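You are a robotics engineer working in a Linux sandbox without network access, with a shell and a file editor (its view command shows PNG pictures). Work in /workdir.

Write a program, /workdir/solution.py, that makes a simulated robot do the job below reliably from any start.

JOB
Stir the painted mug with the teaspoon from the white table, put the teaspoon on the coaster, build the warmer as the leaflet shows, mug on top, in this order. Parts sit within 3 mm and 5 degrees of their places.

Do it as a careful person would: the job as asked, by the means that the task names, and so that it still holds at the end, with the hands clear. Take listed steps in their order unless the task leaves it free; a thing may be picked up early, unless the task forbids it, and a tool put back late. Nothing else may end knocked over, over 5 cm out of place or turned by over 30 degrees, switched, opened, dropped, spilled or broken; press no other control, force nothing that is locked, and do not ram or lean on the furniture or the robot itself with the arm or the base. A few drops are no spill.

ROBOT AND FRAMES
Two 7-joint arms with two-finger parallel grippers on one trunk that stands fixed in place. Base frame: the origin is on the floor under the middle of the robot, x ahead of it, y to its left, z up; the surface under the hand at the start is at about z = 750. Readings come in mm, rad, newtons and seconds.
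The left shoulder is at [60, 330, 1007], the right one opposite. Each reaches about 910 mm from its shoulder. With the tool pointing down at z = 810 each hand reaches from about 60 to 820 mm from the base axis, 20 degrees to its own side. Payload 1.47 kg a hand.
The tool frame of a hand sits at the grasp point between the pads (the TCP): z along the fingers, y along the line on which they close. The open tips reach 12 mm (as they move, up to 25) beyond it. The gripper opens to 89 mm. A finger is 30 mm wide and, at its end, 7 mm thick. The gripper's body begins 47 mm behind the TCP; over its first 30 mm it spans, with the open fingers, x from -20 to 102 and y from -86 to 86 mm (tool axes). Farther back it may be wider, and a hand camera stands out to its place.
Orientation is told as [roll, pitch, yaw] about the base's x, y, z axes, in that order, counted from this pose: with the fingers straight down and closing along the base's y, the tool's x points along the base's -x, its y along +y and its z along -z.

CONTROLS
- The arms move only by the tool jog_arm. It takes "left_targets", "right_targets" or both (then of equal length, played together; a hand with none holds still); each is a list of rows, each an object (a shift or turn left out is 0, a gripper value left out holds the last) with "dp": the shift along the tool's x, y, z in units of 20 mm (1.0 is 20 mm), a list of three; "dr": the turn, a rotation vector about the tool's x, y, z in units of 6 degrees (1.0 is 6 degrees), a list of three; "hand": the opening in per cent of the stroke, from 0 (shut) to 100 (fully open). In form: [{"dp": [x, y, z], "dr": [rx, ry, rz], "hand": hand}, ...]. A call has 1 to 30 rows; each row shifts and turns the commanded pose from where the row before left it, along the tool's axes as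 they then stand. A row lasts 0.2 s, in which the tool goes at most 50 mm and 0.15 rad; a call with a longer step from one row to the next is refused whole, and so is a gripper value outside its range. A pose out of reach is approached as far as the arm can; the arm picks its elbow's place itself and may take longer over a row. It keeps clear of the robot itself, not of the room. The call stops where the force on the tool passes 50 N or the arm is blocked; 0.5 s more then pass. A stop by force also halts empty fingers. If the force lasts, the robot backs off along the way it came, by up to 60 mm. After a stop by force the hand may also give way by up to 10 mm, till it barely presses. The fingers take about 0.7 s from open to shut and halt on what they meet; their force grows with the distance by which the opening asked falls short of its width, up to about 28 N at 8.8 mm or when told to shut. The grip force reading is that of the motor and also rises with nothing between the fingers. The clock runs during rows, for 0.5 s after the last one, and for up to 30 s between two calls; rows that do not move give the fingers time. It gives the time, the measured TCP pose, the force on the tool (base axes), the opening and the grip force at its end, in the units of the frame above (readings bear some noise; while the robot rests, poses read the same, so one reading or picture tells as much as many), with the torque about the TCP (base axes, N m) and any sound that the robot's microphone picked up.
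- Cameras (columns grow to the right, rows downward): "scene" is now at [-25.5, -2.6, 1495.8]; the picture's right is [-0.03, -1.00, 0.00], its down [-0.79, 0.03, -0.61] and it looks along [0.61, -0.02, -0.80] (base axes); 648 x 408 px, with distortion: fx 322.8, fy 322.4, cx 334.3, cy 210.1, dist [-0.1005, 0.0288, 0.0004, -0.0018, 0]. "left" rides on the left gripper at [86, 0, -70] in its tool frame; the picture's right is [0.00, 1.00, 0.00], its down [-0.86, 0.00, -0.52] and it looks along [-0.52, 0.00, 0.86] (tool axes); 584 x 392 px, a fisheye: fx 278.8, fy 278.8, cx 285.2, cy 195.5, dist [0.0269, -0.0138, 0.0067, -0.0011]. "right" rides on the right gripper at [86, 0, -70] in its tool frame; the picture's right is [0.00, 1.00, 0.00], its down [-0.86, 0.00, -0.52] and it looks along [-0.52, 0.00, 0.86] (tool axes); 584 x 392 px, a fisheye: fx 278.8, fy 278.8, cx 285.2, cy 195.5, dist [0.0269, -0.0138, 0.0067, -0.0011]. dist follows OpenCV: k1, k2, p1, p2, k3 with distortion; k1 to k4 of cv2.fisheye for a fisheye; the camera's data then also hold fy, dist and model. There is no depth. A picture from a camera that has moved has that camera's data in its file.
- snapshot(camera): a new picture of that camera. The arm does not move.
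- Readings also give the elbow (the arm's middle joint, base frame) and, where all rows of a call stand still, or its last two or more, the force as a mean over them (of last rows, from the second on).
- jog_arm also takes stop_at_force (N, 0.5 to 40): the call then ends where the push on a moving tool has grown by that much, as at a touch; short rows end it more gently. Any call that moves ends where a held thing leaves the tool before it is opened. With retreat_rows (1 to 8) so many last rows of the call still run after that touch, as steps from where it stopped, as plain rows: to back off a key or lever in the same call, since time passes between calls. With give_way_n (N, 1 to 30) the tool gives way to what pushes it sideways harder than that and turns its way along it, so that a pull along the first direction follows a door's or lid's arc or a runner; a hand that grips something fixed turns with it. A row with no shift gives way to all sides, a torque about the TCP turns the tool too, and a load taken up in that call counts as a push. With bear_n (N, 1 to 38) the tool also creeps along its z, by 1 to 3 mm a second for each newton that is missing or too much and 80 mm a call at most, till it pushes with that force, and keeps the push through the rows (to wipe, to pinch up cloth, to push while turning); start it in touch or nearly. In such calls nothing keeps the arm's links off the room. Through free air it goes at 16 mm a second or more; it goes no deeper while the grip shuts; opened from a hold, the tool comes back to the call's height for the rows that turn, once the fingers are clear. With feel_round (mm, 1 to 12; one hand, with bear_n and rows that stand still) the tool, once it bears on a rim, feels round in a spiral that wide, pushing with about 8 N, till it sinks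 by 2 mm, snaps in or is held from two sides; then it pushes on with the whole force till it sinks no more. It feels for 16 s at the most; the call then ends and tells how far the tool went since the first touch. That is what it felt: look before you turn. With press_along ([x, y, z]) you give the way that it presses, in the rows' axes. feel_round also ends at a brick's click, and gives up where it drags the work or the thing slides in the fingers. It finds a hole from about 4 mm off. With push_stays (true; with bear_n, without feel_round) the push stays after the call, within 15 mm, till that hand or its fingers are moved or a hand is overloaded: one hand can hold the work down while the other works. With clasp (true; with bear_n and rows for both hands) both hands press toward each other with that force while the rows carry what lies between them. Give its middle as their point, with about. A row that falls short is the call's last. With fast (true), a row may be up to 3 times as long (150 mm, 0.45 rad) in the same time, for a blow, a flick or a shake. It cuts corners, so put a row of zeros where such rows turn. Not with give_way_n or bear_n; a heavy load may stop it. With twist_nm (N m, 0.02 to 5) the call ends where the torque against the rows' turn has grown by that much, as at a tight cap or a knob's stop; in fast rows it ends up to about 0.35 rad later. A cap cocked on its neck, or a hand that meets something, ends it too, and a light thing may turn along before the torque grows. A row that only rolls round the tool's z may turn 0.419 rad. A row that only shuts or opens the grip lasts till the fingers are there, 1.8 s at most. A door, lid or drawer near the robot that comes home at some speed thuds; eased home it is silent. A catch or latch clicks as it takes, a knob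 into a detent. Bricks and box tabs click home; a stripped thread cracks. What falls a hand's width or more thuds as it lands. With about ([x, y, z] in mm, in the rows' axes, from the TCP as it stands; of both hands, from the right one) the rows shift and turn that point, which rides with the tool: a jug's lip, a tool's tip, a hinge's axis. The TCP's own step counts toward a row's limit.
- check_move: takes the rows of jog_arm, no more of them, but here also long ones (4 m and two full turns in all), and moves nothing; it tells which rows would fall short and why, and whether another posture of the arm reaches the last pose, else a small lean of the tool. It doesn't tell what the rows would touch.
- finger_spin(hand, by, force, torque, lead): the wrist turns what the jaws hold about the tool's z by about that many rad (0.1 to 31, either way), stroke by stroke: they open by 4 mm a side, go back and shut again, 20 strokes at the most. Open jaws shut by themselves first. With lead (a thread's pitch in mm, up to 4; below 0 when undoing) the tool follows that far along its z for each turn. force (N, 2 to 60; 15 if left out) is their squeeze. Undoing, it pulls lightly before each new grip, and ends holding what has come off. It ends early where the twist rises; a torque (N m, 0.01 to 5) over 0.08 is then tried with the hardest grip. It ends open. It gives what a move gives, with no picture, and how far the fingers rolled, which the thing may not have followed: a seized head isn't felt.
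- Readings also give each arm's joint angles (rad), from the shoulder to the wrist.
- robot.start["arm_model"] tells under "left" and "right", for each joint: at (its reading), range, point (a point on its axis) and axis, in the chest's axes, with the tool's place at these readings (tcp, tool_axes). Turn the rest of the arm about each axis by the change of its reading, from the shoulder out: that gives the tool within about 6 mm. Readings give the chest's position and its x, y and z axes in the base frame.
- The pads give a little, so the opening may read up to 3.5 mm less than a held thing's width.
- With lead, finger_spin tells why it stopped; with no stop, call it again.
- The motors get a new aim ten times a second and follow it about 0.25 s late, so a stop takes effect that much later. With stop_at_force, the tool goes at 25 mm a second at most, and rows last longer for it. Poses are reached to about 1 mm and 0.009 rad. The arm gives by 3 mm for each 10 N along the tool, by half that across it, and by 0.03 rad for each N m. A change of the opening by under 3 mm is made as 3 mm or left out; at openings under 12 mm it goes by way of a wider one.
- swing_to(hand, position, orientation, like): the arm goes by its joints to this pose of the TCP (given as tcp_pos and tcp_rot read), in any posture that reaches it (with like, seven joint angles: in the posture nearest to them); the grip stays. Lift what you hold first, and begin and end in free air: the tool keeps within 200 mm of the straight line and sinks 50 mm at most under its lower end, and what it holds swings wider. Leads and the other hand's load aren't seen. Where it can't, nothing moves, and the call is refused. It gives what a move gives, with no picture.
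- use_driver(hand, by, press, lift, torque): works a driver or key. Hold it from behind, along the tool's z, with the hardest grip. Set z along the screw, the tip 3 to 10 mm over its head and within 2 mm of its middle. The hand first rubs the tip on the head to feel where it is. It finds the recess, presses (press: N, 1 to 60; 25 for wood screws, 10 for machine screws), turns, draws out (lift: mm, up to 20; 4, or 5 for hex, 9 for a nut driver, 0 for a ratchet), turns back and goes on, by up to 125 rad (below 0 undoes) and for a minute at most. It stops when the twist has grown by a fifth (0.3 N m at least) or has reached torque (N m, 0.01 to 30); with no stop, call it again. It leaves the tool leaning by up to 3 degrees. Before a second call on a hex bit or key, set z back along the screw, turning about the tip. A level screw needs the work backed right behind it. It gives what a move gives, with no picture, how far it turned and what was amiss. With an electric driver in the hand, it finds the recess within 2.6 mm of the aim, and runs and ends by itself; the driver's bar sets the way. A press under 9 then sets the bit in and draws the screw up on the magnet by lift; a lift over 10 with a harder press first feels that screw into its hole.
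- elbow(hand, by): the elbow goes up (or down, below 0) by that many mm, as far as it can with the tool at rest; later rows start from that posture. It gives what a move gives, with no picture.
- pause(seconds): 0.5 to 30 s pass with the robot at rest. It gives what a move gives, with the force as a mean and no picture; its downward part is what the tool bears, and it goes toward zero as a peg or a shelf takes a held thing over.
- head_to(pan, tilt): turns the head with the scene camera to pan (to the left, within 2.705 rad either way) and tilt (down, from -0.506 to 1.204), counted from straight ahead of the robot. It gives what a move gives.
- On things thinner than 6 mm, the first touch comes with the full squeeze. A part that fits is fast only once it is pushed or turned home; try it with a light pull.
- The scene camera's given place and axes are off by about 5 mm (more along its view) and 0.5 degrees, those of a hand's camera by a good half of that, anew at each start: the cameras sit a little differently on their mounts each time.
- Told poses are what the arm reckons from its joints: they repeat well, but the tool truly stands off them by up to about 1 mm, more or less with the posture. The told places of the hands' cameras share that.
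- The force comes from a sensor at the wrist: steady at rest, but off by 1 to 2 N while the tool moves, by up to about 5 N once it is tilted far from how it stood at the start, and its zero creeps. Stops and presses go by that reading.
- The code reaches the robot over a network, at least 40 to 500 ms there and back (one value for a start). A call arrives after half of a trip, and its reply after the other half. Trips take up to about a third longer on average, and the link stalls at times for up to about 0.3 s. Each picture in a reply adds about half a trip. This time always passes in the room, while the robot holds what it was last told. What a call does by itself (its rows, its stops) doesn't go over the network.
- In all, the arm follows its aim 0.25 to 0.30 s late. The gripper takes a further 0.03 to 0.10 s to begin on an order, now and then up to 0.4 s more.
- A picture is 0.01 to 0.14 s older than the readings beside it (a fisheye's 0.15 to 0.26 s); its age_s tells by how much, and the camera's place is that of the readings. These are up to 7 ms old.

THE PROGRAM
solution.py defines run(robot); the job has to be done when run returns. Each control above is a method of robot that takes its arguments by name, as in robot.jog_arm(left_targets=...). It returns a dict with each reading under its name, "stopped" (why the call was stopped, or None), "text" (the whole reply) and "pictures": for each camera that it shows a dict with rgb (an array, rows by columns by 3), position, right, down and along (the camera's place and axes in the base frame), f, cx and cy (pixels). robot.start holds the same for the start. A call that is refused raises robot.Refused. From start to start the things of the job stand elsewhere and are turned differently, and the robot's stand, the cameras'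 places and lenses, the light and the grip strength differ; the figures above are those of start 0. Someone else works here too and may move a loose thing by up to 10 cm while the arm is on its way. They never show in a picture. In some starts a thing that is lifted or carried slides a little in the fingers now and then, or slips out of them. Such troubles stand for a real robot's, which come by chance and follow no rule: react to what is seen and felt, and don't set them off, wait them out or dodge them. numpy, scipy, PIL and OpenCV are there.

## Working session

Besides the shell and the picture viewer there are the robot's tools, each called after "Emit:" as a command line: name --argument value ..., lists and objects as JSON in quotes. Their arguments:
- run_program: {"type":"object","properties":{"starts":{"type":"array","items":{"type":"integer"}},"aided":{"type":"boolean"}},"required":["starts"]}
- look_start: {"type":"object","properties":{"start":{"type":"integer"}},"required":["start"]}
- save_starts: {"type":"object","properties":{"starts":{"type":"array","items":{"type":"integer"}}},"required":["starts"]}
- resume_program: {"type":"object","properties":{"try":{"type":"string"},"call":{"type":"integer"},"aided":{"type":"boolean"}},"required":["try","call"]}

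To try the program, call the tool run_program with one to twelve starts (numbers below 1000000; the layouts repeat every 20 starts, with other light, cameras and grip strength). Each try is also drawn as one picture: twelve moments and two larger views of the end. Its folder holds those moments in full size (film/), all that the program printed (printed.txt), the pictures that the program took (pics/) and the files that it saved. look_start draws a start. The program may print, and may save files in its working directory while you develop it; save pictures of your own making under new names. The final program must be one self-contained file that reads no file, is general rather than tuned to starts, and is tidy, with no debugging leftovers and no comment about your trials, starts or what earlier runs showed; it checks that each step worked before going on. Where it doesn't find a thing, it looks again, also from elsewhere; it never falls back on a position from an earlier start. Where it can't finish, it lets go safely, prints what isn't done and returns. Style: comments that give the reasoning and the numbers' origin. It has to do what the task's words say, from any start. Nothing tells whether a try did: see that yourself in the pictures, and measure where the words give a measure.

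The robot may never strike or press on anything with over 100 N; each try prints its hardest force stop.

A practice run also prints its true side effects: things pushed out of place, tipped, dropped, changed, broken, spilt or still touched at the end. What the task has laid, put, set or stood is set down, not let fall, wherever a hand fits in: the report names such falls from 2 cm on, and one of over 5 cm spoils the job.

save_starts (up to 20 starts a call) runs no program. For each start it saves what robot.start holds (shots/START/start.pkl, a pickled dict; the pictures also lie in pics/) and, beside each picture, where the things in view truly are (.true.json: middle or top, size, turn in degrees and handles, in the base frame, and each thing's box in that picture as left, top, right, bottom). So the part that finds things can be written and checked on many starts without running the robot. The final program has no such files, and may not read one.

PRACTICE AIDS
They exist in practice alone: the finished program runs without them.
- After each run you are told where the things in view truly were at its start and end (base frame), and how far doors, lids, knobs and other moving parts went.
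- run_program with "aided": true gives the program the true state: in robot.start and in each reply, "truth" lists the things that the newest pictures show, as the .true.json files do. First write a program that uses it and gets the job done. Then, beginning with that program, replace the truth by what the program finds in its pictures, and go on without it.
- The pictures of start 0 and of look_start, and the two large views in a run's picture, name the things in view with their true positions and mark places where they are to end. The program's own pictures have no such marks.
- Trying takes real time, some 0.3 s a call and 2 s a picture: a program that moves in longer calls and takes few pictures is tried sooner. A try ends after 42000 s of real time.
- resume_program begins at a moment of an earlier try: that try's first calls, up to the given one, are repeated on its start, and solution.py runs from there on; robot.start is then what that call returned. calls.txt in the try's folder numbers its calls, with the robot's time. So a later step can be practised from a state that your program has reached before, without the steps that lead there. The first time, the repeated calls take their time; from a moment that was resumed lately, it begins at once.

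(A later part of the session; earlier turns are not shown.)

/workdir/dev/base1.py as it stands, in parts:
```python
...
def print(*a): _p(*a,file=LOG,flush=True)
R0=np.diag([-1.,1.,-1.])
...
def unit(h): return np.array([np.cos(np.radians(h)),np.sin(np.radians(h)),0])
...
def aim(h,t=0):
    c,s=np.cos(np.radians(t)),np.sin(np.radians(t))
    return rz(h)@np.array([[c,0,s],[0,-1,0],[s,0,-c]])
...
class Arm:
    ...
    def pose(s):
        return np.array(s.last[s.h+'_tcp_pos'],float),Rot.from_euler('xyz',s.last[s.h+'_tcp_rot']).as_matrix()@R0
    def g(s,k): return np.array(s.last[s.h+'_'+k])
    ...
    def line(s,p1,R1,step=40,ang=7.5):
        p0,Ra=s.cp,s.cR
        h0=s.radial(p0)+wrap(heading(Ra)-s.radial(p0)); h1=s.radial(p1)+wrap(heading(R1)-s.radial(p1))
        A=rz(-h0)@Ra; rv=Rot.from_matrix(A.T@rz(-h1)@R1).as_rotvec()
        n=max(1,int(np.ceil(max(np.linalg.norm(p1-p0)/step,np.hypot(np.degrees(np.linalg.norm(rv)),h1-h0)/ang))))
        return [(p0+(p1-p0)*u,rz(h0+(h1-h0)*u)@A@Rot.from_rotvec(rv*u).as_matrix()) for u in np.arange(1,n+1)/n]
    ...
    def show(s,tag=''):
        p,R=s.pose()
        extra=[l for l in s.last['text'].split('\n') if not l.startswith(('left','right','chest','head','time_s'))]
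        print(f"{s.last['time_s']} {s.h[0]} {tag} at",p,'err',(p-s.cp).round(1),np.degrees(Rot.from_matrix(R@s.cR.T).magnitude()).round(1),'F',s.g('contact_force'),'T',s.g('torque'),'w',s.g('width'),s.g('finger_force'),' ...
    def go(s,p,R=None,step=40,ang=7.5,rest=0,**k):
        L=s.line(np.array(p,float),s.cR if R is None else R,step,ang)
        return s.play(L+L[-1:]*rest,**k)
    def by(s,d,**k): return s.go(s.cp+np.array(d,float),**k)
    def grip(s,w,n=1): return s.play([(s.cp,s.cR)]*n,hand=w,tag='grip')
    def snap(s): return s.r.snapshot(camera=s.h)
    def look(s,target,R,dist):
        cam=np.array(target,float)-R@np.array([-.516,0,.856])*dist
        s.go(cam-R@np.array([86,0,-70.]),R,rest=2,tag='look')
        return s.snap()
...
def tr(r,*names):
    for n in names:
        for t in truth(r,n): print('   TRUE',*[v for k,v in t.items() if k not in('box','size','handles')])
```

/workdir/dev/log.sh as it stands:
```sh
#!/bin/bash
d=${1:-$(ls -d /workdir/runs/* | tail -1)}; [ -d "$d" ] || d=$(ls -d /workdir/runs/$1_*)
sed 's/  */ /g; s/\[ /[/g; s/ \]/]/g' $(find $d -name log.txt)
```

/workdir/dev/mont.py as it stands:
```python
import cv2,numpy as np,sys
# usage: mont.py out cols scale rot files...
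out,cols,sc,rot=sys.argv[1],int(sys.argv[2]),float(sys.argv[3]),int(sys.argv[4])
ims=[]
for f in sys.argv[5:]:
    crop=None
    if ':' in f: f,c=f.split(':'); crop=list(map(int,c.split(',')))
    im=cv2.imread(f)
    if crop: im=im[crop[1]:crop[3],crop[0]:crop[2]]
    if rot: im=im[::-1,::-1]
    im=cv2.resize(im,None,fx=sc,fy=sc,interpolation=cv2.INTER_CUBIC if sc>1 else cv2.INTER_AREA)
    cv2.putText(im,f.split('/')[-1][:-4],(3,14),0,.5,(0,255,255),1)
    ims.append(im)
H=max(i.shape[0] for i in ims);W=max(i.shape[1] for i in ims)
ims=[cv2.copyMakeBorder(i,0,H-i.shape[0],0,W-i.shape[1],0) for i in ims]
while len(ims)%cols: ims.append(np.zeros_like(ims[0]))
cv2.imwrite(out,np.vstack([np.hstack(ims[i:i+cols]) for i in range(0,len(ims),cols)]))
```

View /workdir/view/a.png

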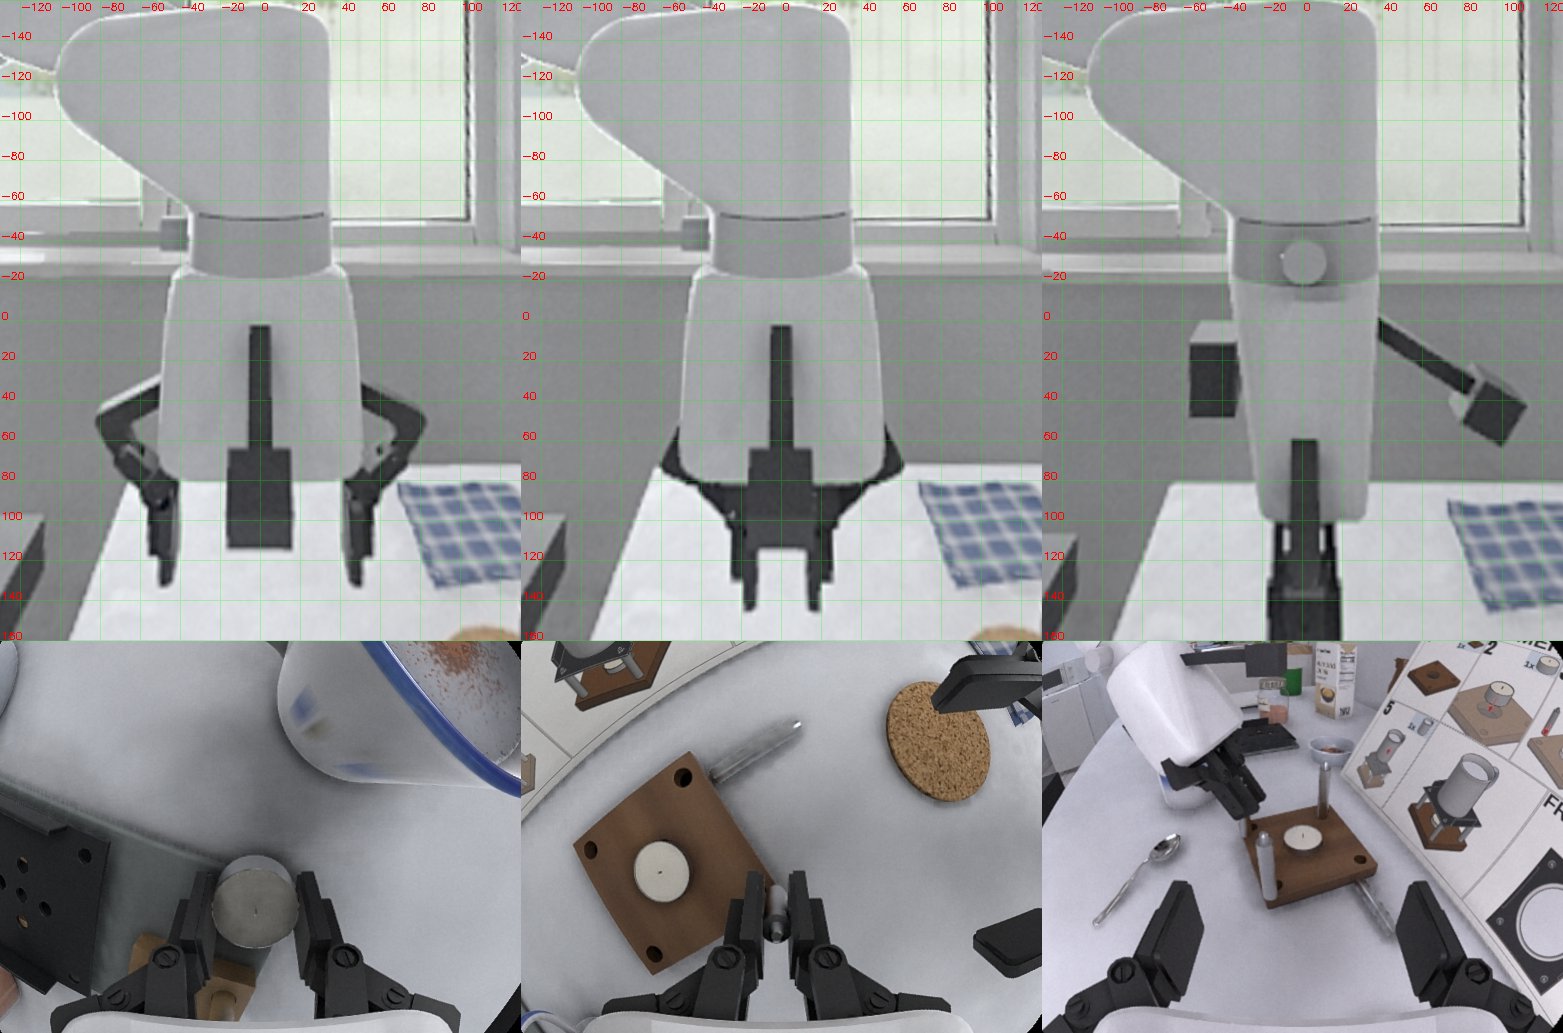

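```bash
cd /workdir
cat dev/base1.py > solution.py; cat >> solution.py <<'E'
def run(robot):
    a=Arm(robot,'right'); l=Arm(robot,'left')
    l.go([400,400,1100],aim(-90,30))
    a.go([400,-400,1100],aim(20,30))
    B=np.array([633,-31,768.])
    T=np.array([546,252,758.]); R=aim(-70,20)
    l.go(T+[0,0,180],R,hand=55)
    p=T+[0,0,35]; p[:2]-=(R@[-8,0,22])[:2]
    l.go(p+[0,0,30]); l.go(p,step=4,stop_at_force=3); l.grip(33); off=R.T@(T-l.pose()[0])
    l.by([0,0,130])
    R=aim(-32,20); p=B-R@off
    l.go(p+[0,0,120],R); l.go(p+[0,0,5])
    l.by([0,0,-11],step=1,stop_at_force=3,tag='touch')
    l.grip(55); l.by([0,0,130]); tr(l.snap(),'tea light','warmer base')
    a.look(B+[0,0,50],aim(60,95),300)
    first=True
    for leg,hole in (([542,311],[43,-43]),([582,311],[-43,-43]),([542,347],[43,43]),([582,347],[-43,43])):
        R=aim(0,30); F=np.array(leg+[758.]); p=F+[0,0,50]-R@[0,0,8]
        l.go(p+[0,0,120],R,hand=26); l.go(p+[0,0,50]); l.go(p,step=5,stop_at_force=3); l.grip(0); off=l.pose()[1].T@(F-l.pose()[0])
        l.by([0,0,25],step=5,stop_at_force=10); l.by([0,0,100]);
        R=aim(-20,30); p=B+(hole+[0])-R@off
        l.go(p+[0,0,110],R)
        E=[(0,0),(.8,0),(-.8,0),(0,.8),(0,-.8),(1.6,0),(-1.6,0),(0,1.6),(0,-1.6),(1,1),(-1,-1),(1,-1),(-1,1),(2.4,0),(-2.4,0),(0,2.4),(0,-2.4)]
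        for i,e in enumerate(E+E):
            l.go(p+[*e,3]); q,Q=l.pose(); foot=q+Q@off-B-(hole+[0])
            r=l.by([0,0,-8],step=1,stop_at_force=3)
            print('PECK',e,foot,'->',l.pose()[0]+l.pose()[1]@off-B-(hole+[0]),l.g('contact_force'),bool(r['stopped']))
            if not r['stopped'] and (not first or i>=len(E)): break
            l.go([*l.cp[:2],p[2]+3])
        first=False
        l.by([0,0,-15],step=1,stop_at_force=8,tag='touch'); tr(a.snap(),'warmer leg','warmer base')
        l.grip(26); l.by([0,0,120])
    tr(l.snap(),'warmer leg','warmer base')
    G=np.array([675,305,766.]); R=aim(0,20); p=G+[0,53.5,3+28.6+1.5]; p[:2]-=(R@[0,0,22])[:2]
    l.go(p+[0,0,150],R,hand=20); l.go(p+[0,0,30]); l.snap(); l.go(p,step=3,stop_at_force=3); l.grip(0); off=l.pose()[1].T@(G-l.pose()[0]); l.snap()
    l.by([0,0,20],step=4,tag='over'); tr(l.snap(),'warmer grate'); l.by([0,0,100],step=15)
    p=B+[0,0,48]-R@off
    l.go(p+[0,0,70],step=20); l.go(p+[0,0,15],tag='over'); tr(l.snap(),'warmer grate'); a.snap()
    l.by([0,0,-20],step=1,stop_at_force=3,tag='touch'); tr(l.snap(),'warmer grate'); a.snap()
    l.grip(20); l.by([0,0,100]); tr(l.snap(),'warmer grate','warmer base')
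    M=np.array([549,145,750.])-18.5*unit(-6); R=aim(-6,20); p=M+[0,0,103-22]
    l.go(p+[0,0,120],R,hand=89); l.go(p+[0,0,50]); l.snap(); l.go(p,step=4,stop_at_force=3); l.grip(0); off=l.pose()[1].T@(M-l.pose()[0]); l.snap()
    l.by([0,0,90],step=8,rest=3,tag='over'); tr(l.snap(),'painted mug')
    R=aim(0,20); p=B+[0,0,51]-R@off
    l.go(p+[0,0,20],R,step=12,tag='over'); tr(l.snap(),'painted mug')
    l.by([0,0,-25],step=1,stop_at_force=4,tag='touch'); l.grip(89); l.by([0,0,60],step=8); tr(l.snap(),'painted mug','warmer grate','warmer base'); a.snap()
E
```

```text
(no output)
```

Emit:
run_program --starts '[0]' --aided true

```text
start 0: the program ran to its end; ended at 330 s after 171 calls; force stops 0; side effects: none; picture: runs/007_start0/film.png
truly, at the start (base frame, mm): teaspoon middle [462.0, 1.0, 757.0], turned 44.0 degrees; painted mug middle [549.0, 145.0, 801.0], turned -6.0 degrees; coaster middle [616.0, -244.0, 753.0], turned -38.0 degrees; warmer base middle [633.0, -31.0, 759.0], turned 0.0 degrees; warmer leg middle [542.0, 347.0, 793.0], turned -90.0 degrees; warmer leg middle [582.0, 347.0, 793.0], turned -90.0 degrees; warmer leg middle [542.0, 311.0, 793.0], turned -90.0 degrees; warmer leg middle [582.0, 311.0, 793.0], turned -90.0 degrees; tea light middle [546.0, 252.0, 769.0], turned 8.0 degrees; warmer grate middle [675.0, 305.0, 775.0], turned -90.0 degrees; warmer board middle [630.0, 305.0, 762.0], turned -90.0 degrees
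truly, at the end (base frame, mm): teaspoon middle [462.0, 1.0, 757.0], turned 44.0 degrees; painted mug middle [653.0, -32.0, 870.0], turned -1.0 degrees; coaster middle [616.0, -244.0, 753.0], turned -38.0 degrees; warmer base middle [633.0, -31.0, 759.0], turned 0.0 degrees; warmer leg middle [676.0, 11.0, 789.0], turned -110.0 degrees; warmer leg middle [590.0, 12.0, 789.0], turned -110.0 degrees; warmer leg middle [676.0, -75.0, 789.0], turned -109.0 degrees; warmer leg middle [590.0, -74.0, 789.0], turned -109.0 degrees; tea light middle [632.0, -32.0, 765.0], turned 48.0 degrees; warmer grate middle [634.0, -31.0, 825.0], turned -90.0 degrees; warmer leaflet middle [850.0, -90.0, 883.0], turned -90.0 degrees; napkin middle [661.0, -427.0, 752.0], its own corners [[589.0, -341.0, 751.0], [586.0, -353.0, 752.0], [594.0, -350.0, 753.0], [596.0, -350.0, 755.0]], 27% lying open; small dish middle [775.0, 190.0, 763.0], turned -90.0 degrees; warmer board middle [630.0, 305.0, 762.0], turned -90.0 degrees; banana middle [920.0, -410.0, 775.0], turned -65.0 degrees
truly, parts that move: kitchen scale tare button slides from 0 (shut) to 2 (open) mm: -0 at the start, -0 to -0 on the way, -0 at the end
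```

```bash
cd /workdir; dev/log.sh | sed "s/'//g; s/\.0\b//g; s/ el [0-9.]*//; s/the force on the tool changed by as much as was asked//" | cut -c1-200 | grep -v "793\] -90 0" | grep -E "TRUE|PECK|touch|over"; D=$(ls -d runs/* | tail -1); python3 dev/mont.py view/a.png 4 .8 0 $(ls $D/pics/*.png | tail -n 14 | sed '1d;6d')
```

```text
26.6 l touch at [632.5 -30.2 798.] err [-0. 0.2 0.7] 0.1 F [-0.2 0. -0.3] T [-0.01 -0.02 0.] w 37.4 10.4 
 TRUE tea light [633, -32, 765] 48 0 [754, 776]
 TRUE warmer base [633, -31, 759] 0 0 [750, 768]
PECK (0, 0) [-0.22 -0.2 4.4] -> [0.22 -0.18 -4.6] [-0.3 0.1 -0.3] False
PECK (0.8, 0) [1.34 -0.23 3.6] -> [1.02 -0.28 -0.7] [-0.5 -0.2 -0.2] True
PECK (-0.8, 0) [-0.88 -0.18 3.3] -> [-0.68 -0.18 -5.1] [-0.1 -0.2 -0.5] False
PECK (0, 0.8) [-0.48 0.92 2.8] -> [-0.02 0.3 -5.3] [-0.3 -0.3 -0.3] False
PECK (0, -0.8) [-0.04 -0.78 2.2] -> [0.43 -0.62 -5.89] [-0.1 0. -0.4] False
PECK (1.6, 0) [2.44 -0.13 2.] -> [2.53 -0.92 0.11] [-0.3 0. 0.5] True
PECK (-1.6, 0) [-2.08 0.82 2.8] -> [-2.27 0.28 -0.09] [-0.2 -0.1 0.3] True
PECK (0, 1.6) [-0.14 1.32 2.7] -> [0.1 1.65 0.1] [0. -0.3 0.4] True
PECK (0, -1.6) [0.14 -1.63 2.6] -> [-0. -0.65 -1.5] [0.2 0.2 0.6] True
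PECK (1, 1) [0.76 0.22 3.1] -> [0.43 -0.12 -1.19] [-0.2 -0.4 0.3] True
PECK (-1, -1) [-0.17 -1.42 3.21] -> [-0.54 -1.28 -4.8] [-0.3 -0.1 -0.4] False
PECK (1, -1) [1.52 -1.58 3.] -> [1.63 -1.52 0.01] [0.1 -0.5 0.7] True
PECK (-1, 1) [-1.28 0.22 2.5] -> [-0.77 -0.32 -1.19] [0.5 -0.9 0.6] True
PECK (2.4, 0) [1.72 0.34 4.01] -> [2.42 0.24 -0.09] [0.2 -0.6 0.6] True
PECK (-2.4, 0) [-2.75 0.23 3.31] -> [-2.67 -0.12 0.01] [0.2 -0.3 0.8] True
PECK (0, 2.4) [-0.48 1.92 2.6] -> [-0.27 2.08 0.01] [-0.1 -0.2 0.5] True
PECK (0, -2.4) [-0.13 -2.32 2.91] -> [0.16 -1.28 -1.5] [-0.3 0.6 0.6] True
PECK (0, 0) [-1.28 -1.38 3.2] -> [-0.48 -1.28 -5.5] [0. -0.1 -0.1] False
139.5 l touch at [672.8 -73.9 811.6] err [0.2 -1.1 5.8] 0.1 F [-0.5 0. 1.1] T [0.03 0. 0.01] w 12.1 27.6 [stopped in row 15 (left hand): ]
 TRUE warmer leg [676, -75, 789] -110 0 [754, 824]
 TRUE warmer base [633, -31, 759] -1 0 [750, 768]
PECK (0, 0) [0.51 -0.13 4.1] -> [0.41 0.07 -1.7] [-0.1 -0.2 -0.4] True
PECK (0.8, 0) [0.51 -0.03 2.3] -> [0.51 0.17 -1.8] [-0.2 -0.1 -0.2] True
PECK (-0.8, 0) [-0.49 0.97 3.6] -> [-0.39 0.87 -5.2] [0. -0.5 -0.2] False
179.1 l touch at [586.6 -72.9 812.] err [0.8 0.2 6.] 0 F [-0.3 -0.1 0.9] T [0.05 0.06 0.] w 12.1 28.5 [stopped in row 15 (left hand): ]
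 TRUE warmer leg [676, -75, 789] -110 0 [754, 824]
 TRUE warmer leg [590, -74, 789] -110 0 [754, 824]
 TRUE warmer base [634, -31, 759] -1 0 [750, 768]
PECK (0, 0) [0.25 -1.09 3.2] -> [0.39 -1.3 -1.5] [0.5 -0.5 1.4] True
PECK (0.8, 0) [-0.45 -0.29 3.8] -> [-0.35 -0.15 -4.29] [1.6 -0.4 1.] False
213 l touch at [673.7 12.5 810.5] err [-0.6 -0.2 6.2] 0.1 F [0.1 -0.3 0.7] T [0.05 0.03 0.] w 12.1 28 [stopped in row 15 (left hand): ]
 TRUE warmer leg [676, 11, 789] -110 0 [754, 824]
 TRUE warmer leg [676, -75, 789] -109 0 [754, 824]
 TRUE warmer leg [590, -74, 789] -109 0 [754, 824]
 TRUE warmer base [633, -31, 759] 0 0 [750, 768]
PECK (0, 0) [-0.09 -0.58 2.] -> [-0.29 -0.48 -1.8] [0.2 0.1 -0.1] True
PECK (0.8, 0) [1.21 -0.68 2.6] -> [1.81 -0.98 0.] [-0.1 0.2 0.8] True
PECK (-0.8, 0) [-1.08 0.13 2.2] -> [-0.59 0.62 -2.4] [0.1 -0.2 0.] True
PECK (0, 0.8) [-0.79 0.02 3.7] -> [0.01 0.72 -4.4] [0.4 -0.7 -0.1] False
257 l touch at [585.2 13.6 808.9] err [-0. -0.3 5.7] 0.1 F [-0.2 0. 1.3] T [0.07 0.08 0.] w 12.1 27.7 [stopped in row 15 (left hand): ]
 TRUE warmer leg [675, 11, 789] -110 0 [754, 824]
 TRUE warmer leg [590, 12, 789] -110 0 [754, 824]
 TRUE warmer leg [676, -75, 789] -109 0 [754, 824]
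 TRUE warmer leg [590, -74, 789] -109 0 [754, 824]
 TRUE warmer base [633, -31, 759] 0 0 [750, 768]
 TRUE warmer leg [675, 11, 789] -110 0 [754, 824]
 TRUE warmer leg [590, 12, 789] -110 0 [754, 824]
 TRUE warmer leg [676, -75, 789] -109 0 [754, 824]
 TRUE warmer leg [590, -74, 789] -109 0 [754, 824]
 TRUE warmer base [633, -31, 759] 0 0 [750, 768]
275.1 l over at [668.2 358.6 819.4] err [0.7 0.1 0.3] 0.3 F [0.3 -0.3 -0.4] T [0.1 0.09 0.01] w 2.7 24.9 
 TRUE warmer grate [675, 306, 795] -90 1 [785, 805]
285.5 l over at [626.1 22. 863.5] err [-0.1 -0.5 -0.9] 0.3 F [0.1 -0.3 -0.3] T [0.11 0.06 0.] w 3.1 24.9 
 TRUE warmer grate [633, -31, 839] -90 1 [828, 849]
291.3 l touch at [627.2 22. 849.4] err [1. -0.5 5.] 0.3 F [0.3 -0.2 0.8] T [0.01 0.06 -0.01] w 2.7 24.9 [stopped in row 18 (left hand): ]
 TRUE warmer grate [634, -31, 826] -90 0 [816, 835]
 TRUE warmer grate [634, -31, 826] -90 0 [816, 835]
 TRUE warmer base [633, -31, 759] 0 0 [750, 768]
311.8 l over at [530.2 146.6 920.6] err [-0.4 -0.3 -0.4] 0.1 F [0.3 0.1 -5.6] T [0. 0.06 -0.02] w 80 27.5 
 TRUE painted mug [548, 145, 891] -6 0 [839, 942]
317 l over at [633.3 -31.7 919.2] err [-0.2 -0.4 -0.9] 0.3 F [0.4 -0.1 -5.6] T [0.02 0.07 -0.01] w 80 27.4 
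 TRUE painted mug [652, -32, 890] -1 0 [838, 941]
323.6 l touch at [634.1 -31.9 900.5] err [0.6 -0.6 5.4] 0.3 F [0. -0.1 -4.] T [0.02 0.05 -0.01] w 80 28.4 [stopped in row 25 (left hand): ]
 TRUE painted mug [653, -32, 870] -1 0 [819, 922]
 TRUE warmer grate [634, -31, 825] -90 0 [816, 835]
 TRUE warmer base [633, -31, 759] 0 0 [750, 768]
```

View /workdir/view/a.png

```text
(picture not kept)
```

```bash
cd /workdir
cat dev/base1.py > solution.py; cat >> solution.py <<'E'
def rows(s,poses):
    out=[];cp,cR=s.cp,s.cR
    for p,R in poses:
        out.append({'dp':list(cR.T@(p-cp)/20),'dr':list(np.degrees(Rot.from_matrix(cR.T@R).as_rotvec())/6)});cp,cR=p,R
    return out
def run(robot):
    a=Arm(robot,'right'); l=Arm(robot,'left')
    def chk(p,R):
        r=robot.check_move(right_targets=rows(a,a.line(np.array(p,float),R,150,40))); print('CHECK',{k:v for k,v in r.items() if k!='truth'})
    l.go([300,480,1100],aim(0,30)); print(l.g('joint angles'))
    a.go([428,-32,929],aim(44,45)); print(a.g('joint angles'))
    chk([900,200,900],aim(44,45))
    S=aim(-85,-45)
    chk([420,0,1030],S)
    a.go([420,0,1030],S); print(a.g('joint angles'))
    chk([532,126,993],S)
    a.go([532,126,993],S); print(a.g('joint angles'))
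    a.last=robot.elbow(hand='right',by=300); a.show('elbow'); print(a.g('joint angles'))
    a.by([0,0,0]);
    for h,t in ((-120,-45),(0,0),(120,-45),(190,-45),(200,0),(200,40),(120,75),(40,75),(-40,75),(-130,40),(-130,0)):
        chk([450,-50,1000],aim(h,t)); a.go([450,-50,1000],aim(h,t),tag=str((h,t))); print(a.g('joint angles'))
        a.last=robot.elbow(hand='right',by=300); print('  up',a.last['time_s'],a.g('joint angles'),a.g('elbow'),a.pose()[0]-a.cp)
    a.last=robot.swing_to(hand='right',position=[300,-480,1100],orientation=list(Rot.from_matrix(aim(0,30)@R0).as_euler('xyz'))); a.show('swing'); print(a.g('joint angles'))
E
```

```text
(no output)
```

Emit:
run_program --starts '[0]' --aided true

```text
start 0: the program ran to its end; ended at 79 s after 43 calls; force stops 0; side effects: none; picture: runs/008_start0/film.png
truly, at the start (base frame, mm): teaspoon middle [462.0, 1.0, 757.0], turned 44.0 degrees; painted mug middle [549.0, 145.0, 801.0], turned -6.0 degrees; coaster middle [616.0, -244.0, 753.0], turned -38.0 degrees; warmer base middle [633.0, -31.0, 759.0], turned 0.0 degrees; warmer leg middle [542.0, 347.0, 793.0], turned -90.0 degrees; warmer leg middle [582.0, 347.0, 793.0], turned -90.0 degrees; warmer leg middle [542.0, 311.0, 793.0], turned -90.0 degrees; warmer leg middle [582.0, 311.0, 793.0], turned -90.0 degrees; tea light middle [546.0, 252.0, 769.0], turned 8.0 degrees; warmer grate middle [675.0, 305.0, 775.0], turned -90.0 degrees; warmer board middle [630.0, 305.0, 762.0], turned -90.0 degrees
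truly, at the end (base frame, mm): teaspoon middle [462.0, 1.0, 757.0], turned 44.0 degrees; painted mug middle [549.0, 145.0, 801.0], turned -6.0 degrees; coaster middle [616.0, -244.0, 753.0], turned -38.0 degrees; warmer base middle [633.0, -31.0, 759.0], turned 0.0 degrees; warmer leg middle [542.0, 347.0, 793.0], turned -90.0 degrees; warmer leg middle [582.0, 347.0, 793.0], turned -90.0 degrees; warmer leg middle [542.0, 311.0, 793.0], turned -90.0 degrees; warmer leg middle [582.0, 311.0, 793.0], turned -90.0 degrees; tea light middle [546.0, 252.0, 769.0], turned 8.0 degrees; warmer grate middle [675.0, 305.0, 775.0], turned -90.0 degrees; kitchen scale tare button middle [572.0, 590.0, 769.0], slid to -0.0 (shut 0.0, open 2.0)
truly, parts that move: kitchen scale tare button slides from 0 (shut) to 2 (open) mm: -0 at the start, -0 to -0 on the way, -0 at the end
```

```bash
cd /workdir; dev/log.sh | sed "s/'//g; s/\.0\b//g; s/ F \[.* el/ el/" | cut -c1-520
```

```text
5.8 l at [300.3 480. 1099.4] err [0.3 0. -0.6] 0.1 el 1157.1 
[-0.01 -1.2 -0.45 2.58 -0.28 1.22 -0.26]
11.2 r at [427.5 -31.9 928.9] err [-0.5 0.1 -0.1] 0.4 el 1299 
[1.71 -0.26 -0.85 2.69 0.88 -0.28 -0.92]
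CHECK {stopped: None, text: right hand would fall short: row 3, 4 (row 3: the arm is stretched; short by 110 mm and 0 rad; no clear posture reaches the last pose from here), right hand would fall short: row 3, 4 (row 3: the arm is stretched; short by 110 mm and 0 rad; no clear posture reaches the last pose from here), pictures: {}}
CHECK {stopped: None, text: every row is in reach, every row is in reach: , pictures: {}}
18.5 r at [420.5 0. 1030.2] err [0.5 0. 0.2] 0.1 el 1304.2 
[0.15 -0.19 0.31 2.24 0.98 1. 1.42]
CHECK {stopped: None, text: every row is in reach, every row is in reach: , pictures: {}}
21.8 r at [532. 126.4 994.] err [0. 0.4 1.] 0.1 el 1257.8 
[0.28 0.4 0.37 1.69 0.76 0.81 1.62]
23 r elbow at [532. 126.4 993.9] err [0. 0.4 0.9] 0.1 el 1257.9 
[0.28 0.4 0.37 1.69 0.76 0.81 1.62]
24.9 r at [531.8 126.4 992.7] err [-0.2 0.4 -0.3] 0.1 el 1257.9 
CHECK {stopped: None, text: every row is in reach, every row is in reach: , pictures: {}}
28.2 r (-120, -45) at [450.6 -49. 999.9] err [0.6 1. -0.1] 0.3 el 1299.9 
[0.2 -0.34 0.35 2.51 1.17 0.48 1.72]
 up 29.4 [0.2 -0.34 0.35 2.51 1.17 0.48 1.72] [7.1 -322. 1299.9] [0.6 1. 0.]
CHECK {stopped: None, text: every row is in reach, every row is in reach: , pictures: {}}
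34.5 r (0, 0) at [450.2 -48.5 999.6] err [0.2 1.5 -0.4] 0.3 el 1299 
[0.24 0.02 0.39 1.92 -0.01 1.2 0.64]
 up 35.7 [0.24 0.02 0.39 1.92 -0.01 1.2 0.64] [108.9 -298. 1298.9] [0.1 1.9 -0.2]
CHECK {stopped: None, text: every row is in reach, every row is in reach: , pictures: {}}
40.9 r (120, -45) at [450.1 -49.2 999.9] err [0.1 0.8 -0.1] 0.3 el 1278.9 
[0.45 0.26 0.57 1.78 -0.81 1.62 -0.89]
 up 42.1 [0.45 0.26 0.57 1.78 -0.8 1.62 -0.89] [154.1 -253. 1278.9] [0.2 1. 0.]
CHECK {stopped: None, text: every row is in reach, every row is in reach: , pictures: {}}
46.4 r (190, -45) at [450.5 -48.9 999.4] err [0.5 1.1 -0.6] 0.2 el 1300.3 
[0.38 -0.33 0.27 2.54 -0.9 0.33 -1.87]
 up 47.7 [0.38 -0.33 0.27 2.54 -0.9 0.33 -1.87] [9.9 -335. 1300.3] [0.5 1. -0.5]
CHECK {stopped: None, text: every row is in reach, every row is in reach: , pictures: {}}
50.5 r (200, 0) at [450.5 -48.9 1000.2] err [0.5 1.1 0.2] 0.2 el 1298.8 
[0.69 0.02 -0.07 1.93 0. 1.2 -2.86]
 up 51.7 [0.69 0.02 -0.07 1.93 -0. 1.2 -2.86] [107. -295.9 1298.8] [0.4 1.1 -0.4]
CHECK {stopped: None, text: every row is in reach, every row is in reach: , pictures: {}}
54.3 r (200, 40) at [450.1 -49.1 1000.2] err [0.1 0.9 0.2] 0.3 el 1200.9 
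[0.57 0.68 -0.05 1.01 0.17 2.13 -2.92]
 up 55.6 [0.57 0.68 -0.05 1.01 0.17 2.13 -2.92] [251. -209.1 1200.9] [0.1 0.5 -0.5]
CHECK {stopped: None, text: every row is in reach, every row is in reach: , pictures: {}}
59.3 r (120, 75) at [450.6 -50.1 999.9] err [0.6 -0.1 -0.1] 0.1 el 1268 
[0.25 0.33 -0.14 1.92 1.14 1.73 -2.34]
 up 60.6 [0.25 0.33 -0.14 1.92 1.14 1.74 -2.34] [201.1 -300.9 1268.] [0.4 0.1 -0.6]
CHECK {stopped: None, text: every row is in reach, every row is in reach: , pictures: {}}
64.2 r (40, 75) at [450.1 -49.9 999.2] err [0.1 0.1 -0.8] 0.3 el 1300 
[0.39 -0.35 0.22 2.63 2.88 0.47 -2.87]
 up 65.4 [0.39 -0.35 0.22 2.63 2.88 0.47 -2.86] [7. -339.2 1300.] [0.4 0.4 -0.5]
CHECK {stopped: None, text: "right hand would fall short: row 1, 2 (row 1: the arm would meet the robots body; short by 0 mm and 0.209 rad; another posture of the arm reaches the last pose)", right hand would fall short: "row 1, 2 (row 1: the arm would meet the robots body; short by 0 mm and 0.209 rad; another posture of the arm reaches the last pose)", pictures: {}}
68 r (-40, 75) at [450.4 -49.7 999.5] err [0.4 0.3 -0.5] 51.8 el 1155.9 
[-0.62 -1.06 1.43 2.42 3.05 0.07 -1.95]
 up 69.3 [-0.62 -1.06 1.43 2.42 3.05 0.07 -1.95] [-116.1 -142.1 1155.9] [0.4 0.2 -0.6]
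CHECK {stopped: None, text: "right hand would fall short: row 1, 2, 3 (row 1: the arm would meet the robots body; short by 0 mm and 0.559 rad; another posture of the arm reaches the last pose)", right hand would fall short: "row 1, 2, 3 (row 1: the arm would meet the robots body; short by 0 mm and 0.559 rad; another posture of the arm reaches the last pose)", pictures: {}}
71 r (-130, 40) at [450.2 -49.9 999.2] err [0.2 0.1 -0.8] 143.1 el 1155.1 
[-0.62 -1.07 1.44 2.41 3.06 0.06 -1.95]
 up 72.2 [-0.62 -1.07 1.43 2.41 3.06 0.06 -1.95] [-116. -140.3 1155.1] [0.3 0.4 -0.6]
CHECK {stopped: None, text: every row is in reach, every row is in reach: , pictures: {}}
75.1 r (-130, 0) at [450.7 -50.5 1000.3] err [0.7 -0.5 0.3] 143.2 el 1292.2 
[-1.33 -0.17 2.08 1.88 2.85 -0.69 -2.37]
 up 76.4 [-1.33 -0.17 2.08 1.88 2.86 -0.69 -2.38] [86.8 -247. 1291.] [0.2 0.4 -0.3]
79 r swing at [299.7 -479.9 1099.4] err [-150.3 -429.9 99.4] 131.9 el 1172.9 
[-2.16 1.12 2.54 2.23 2.33 -1.43 -2.68]
```

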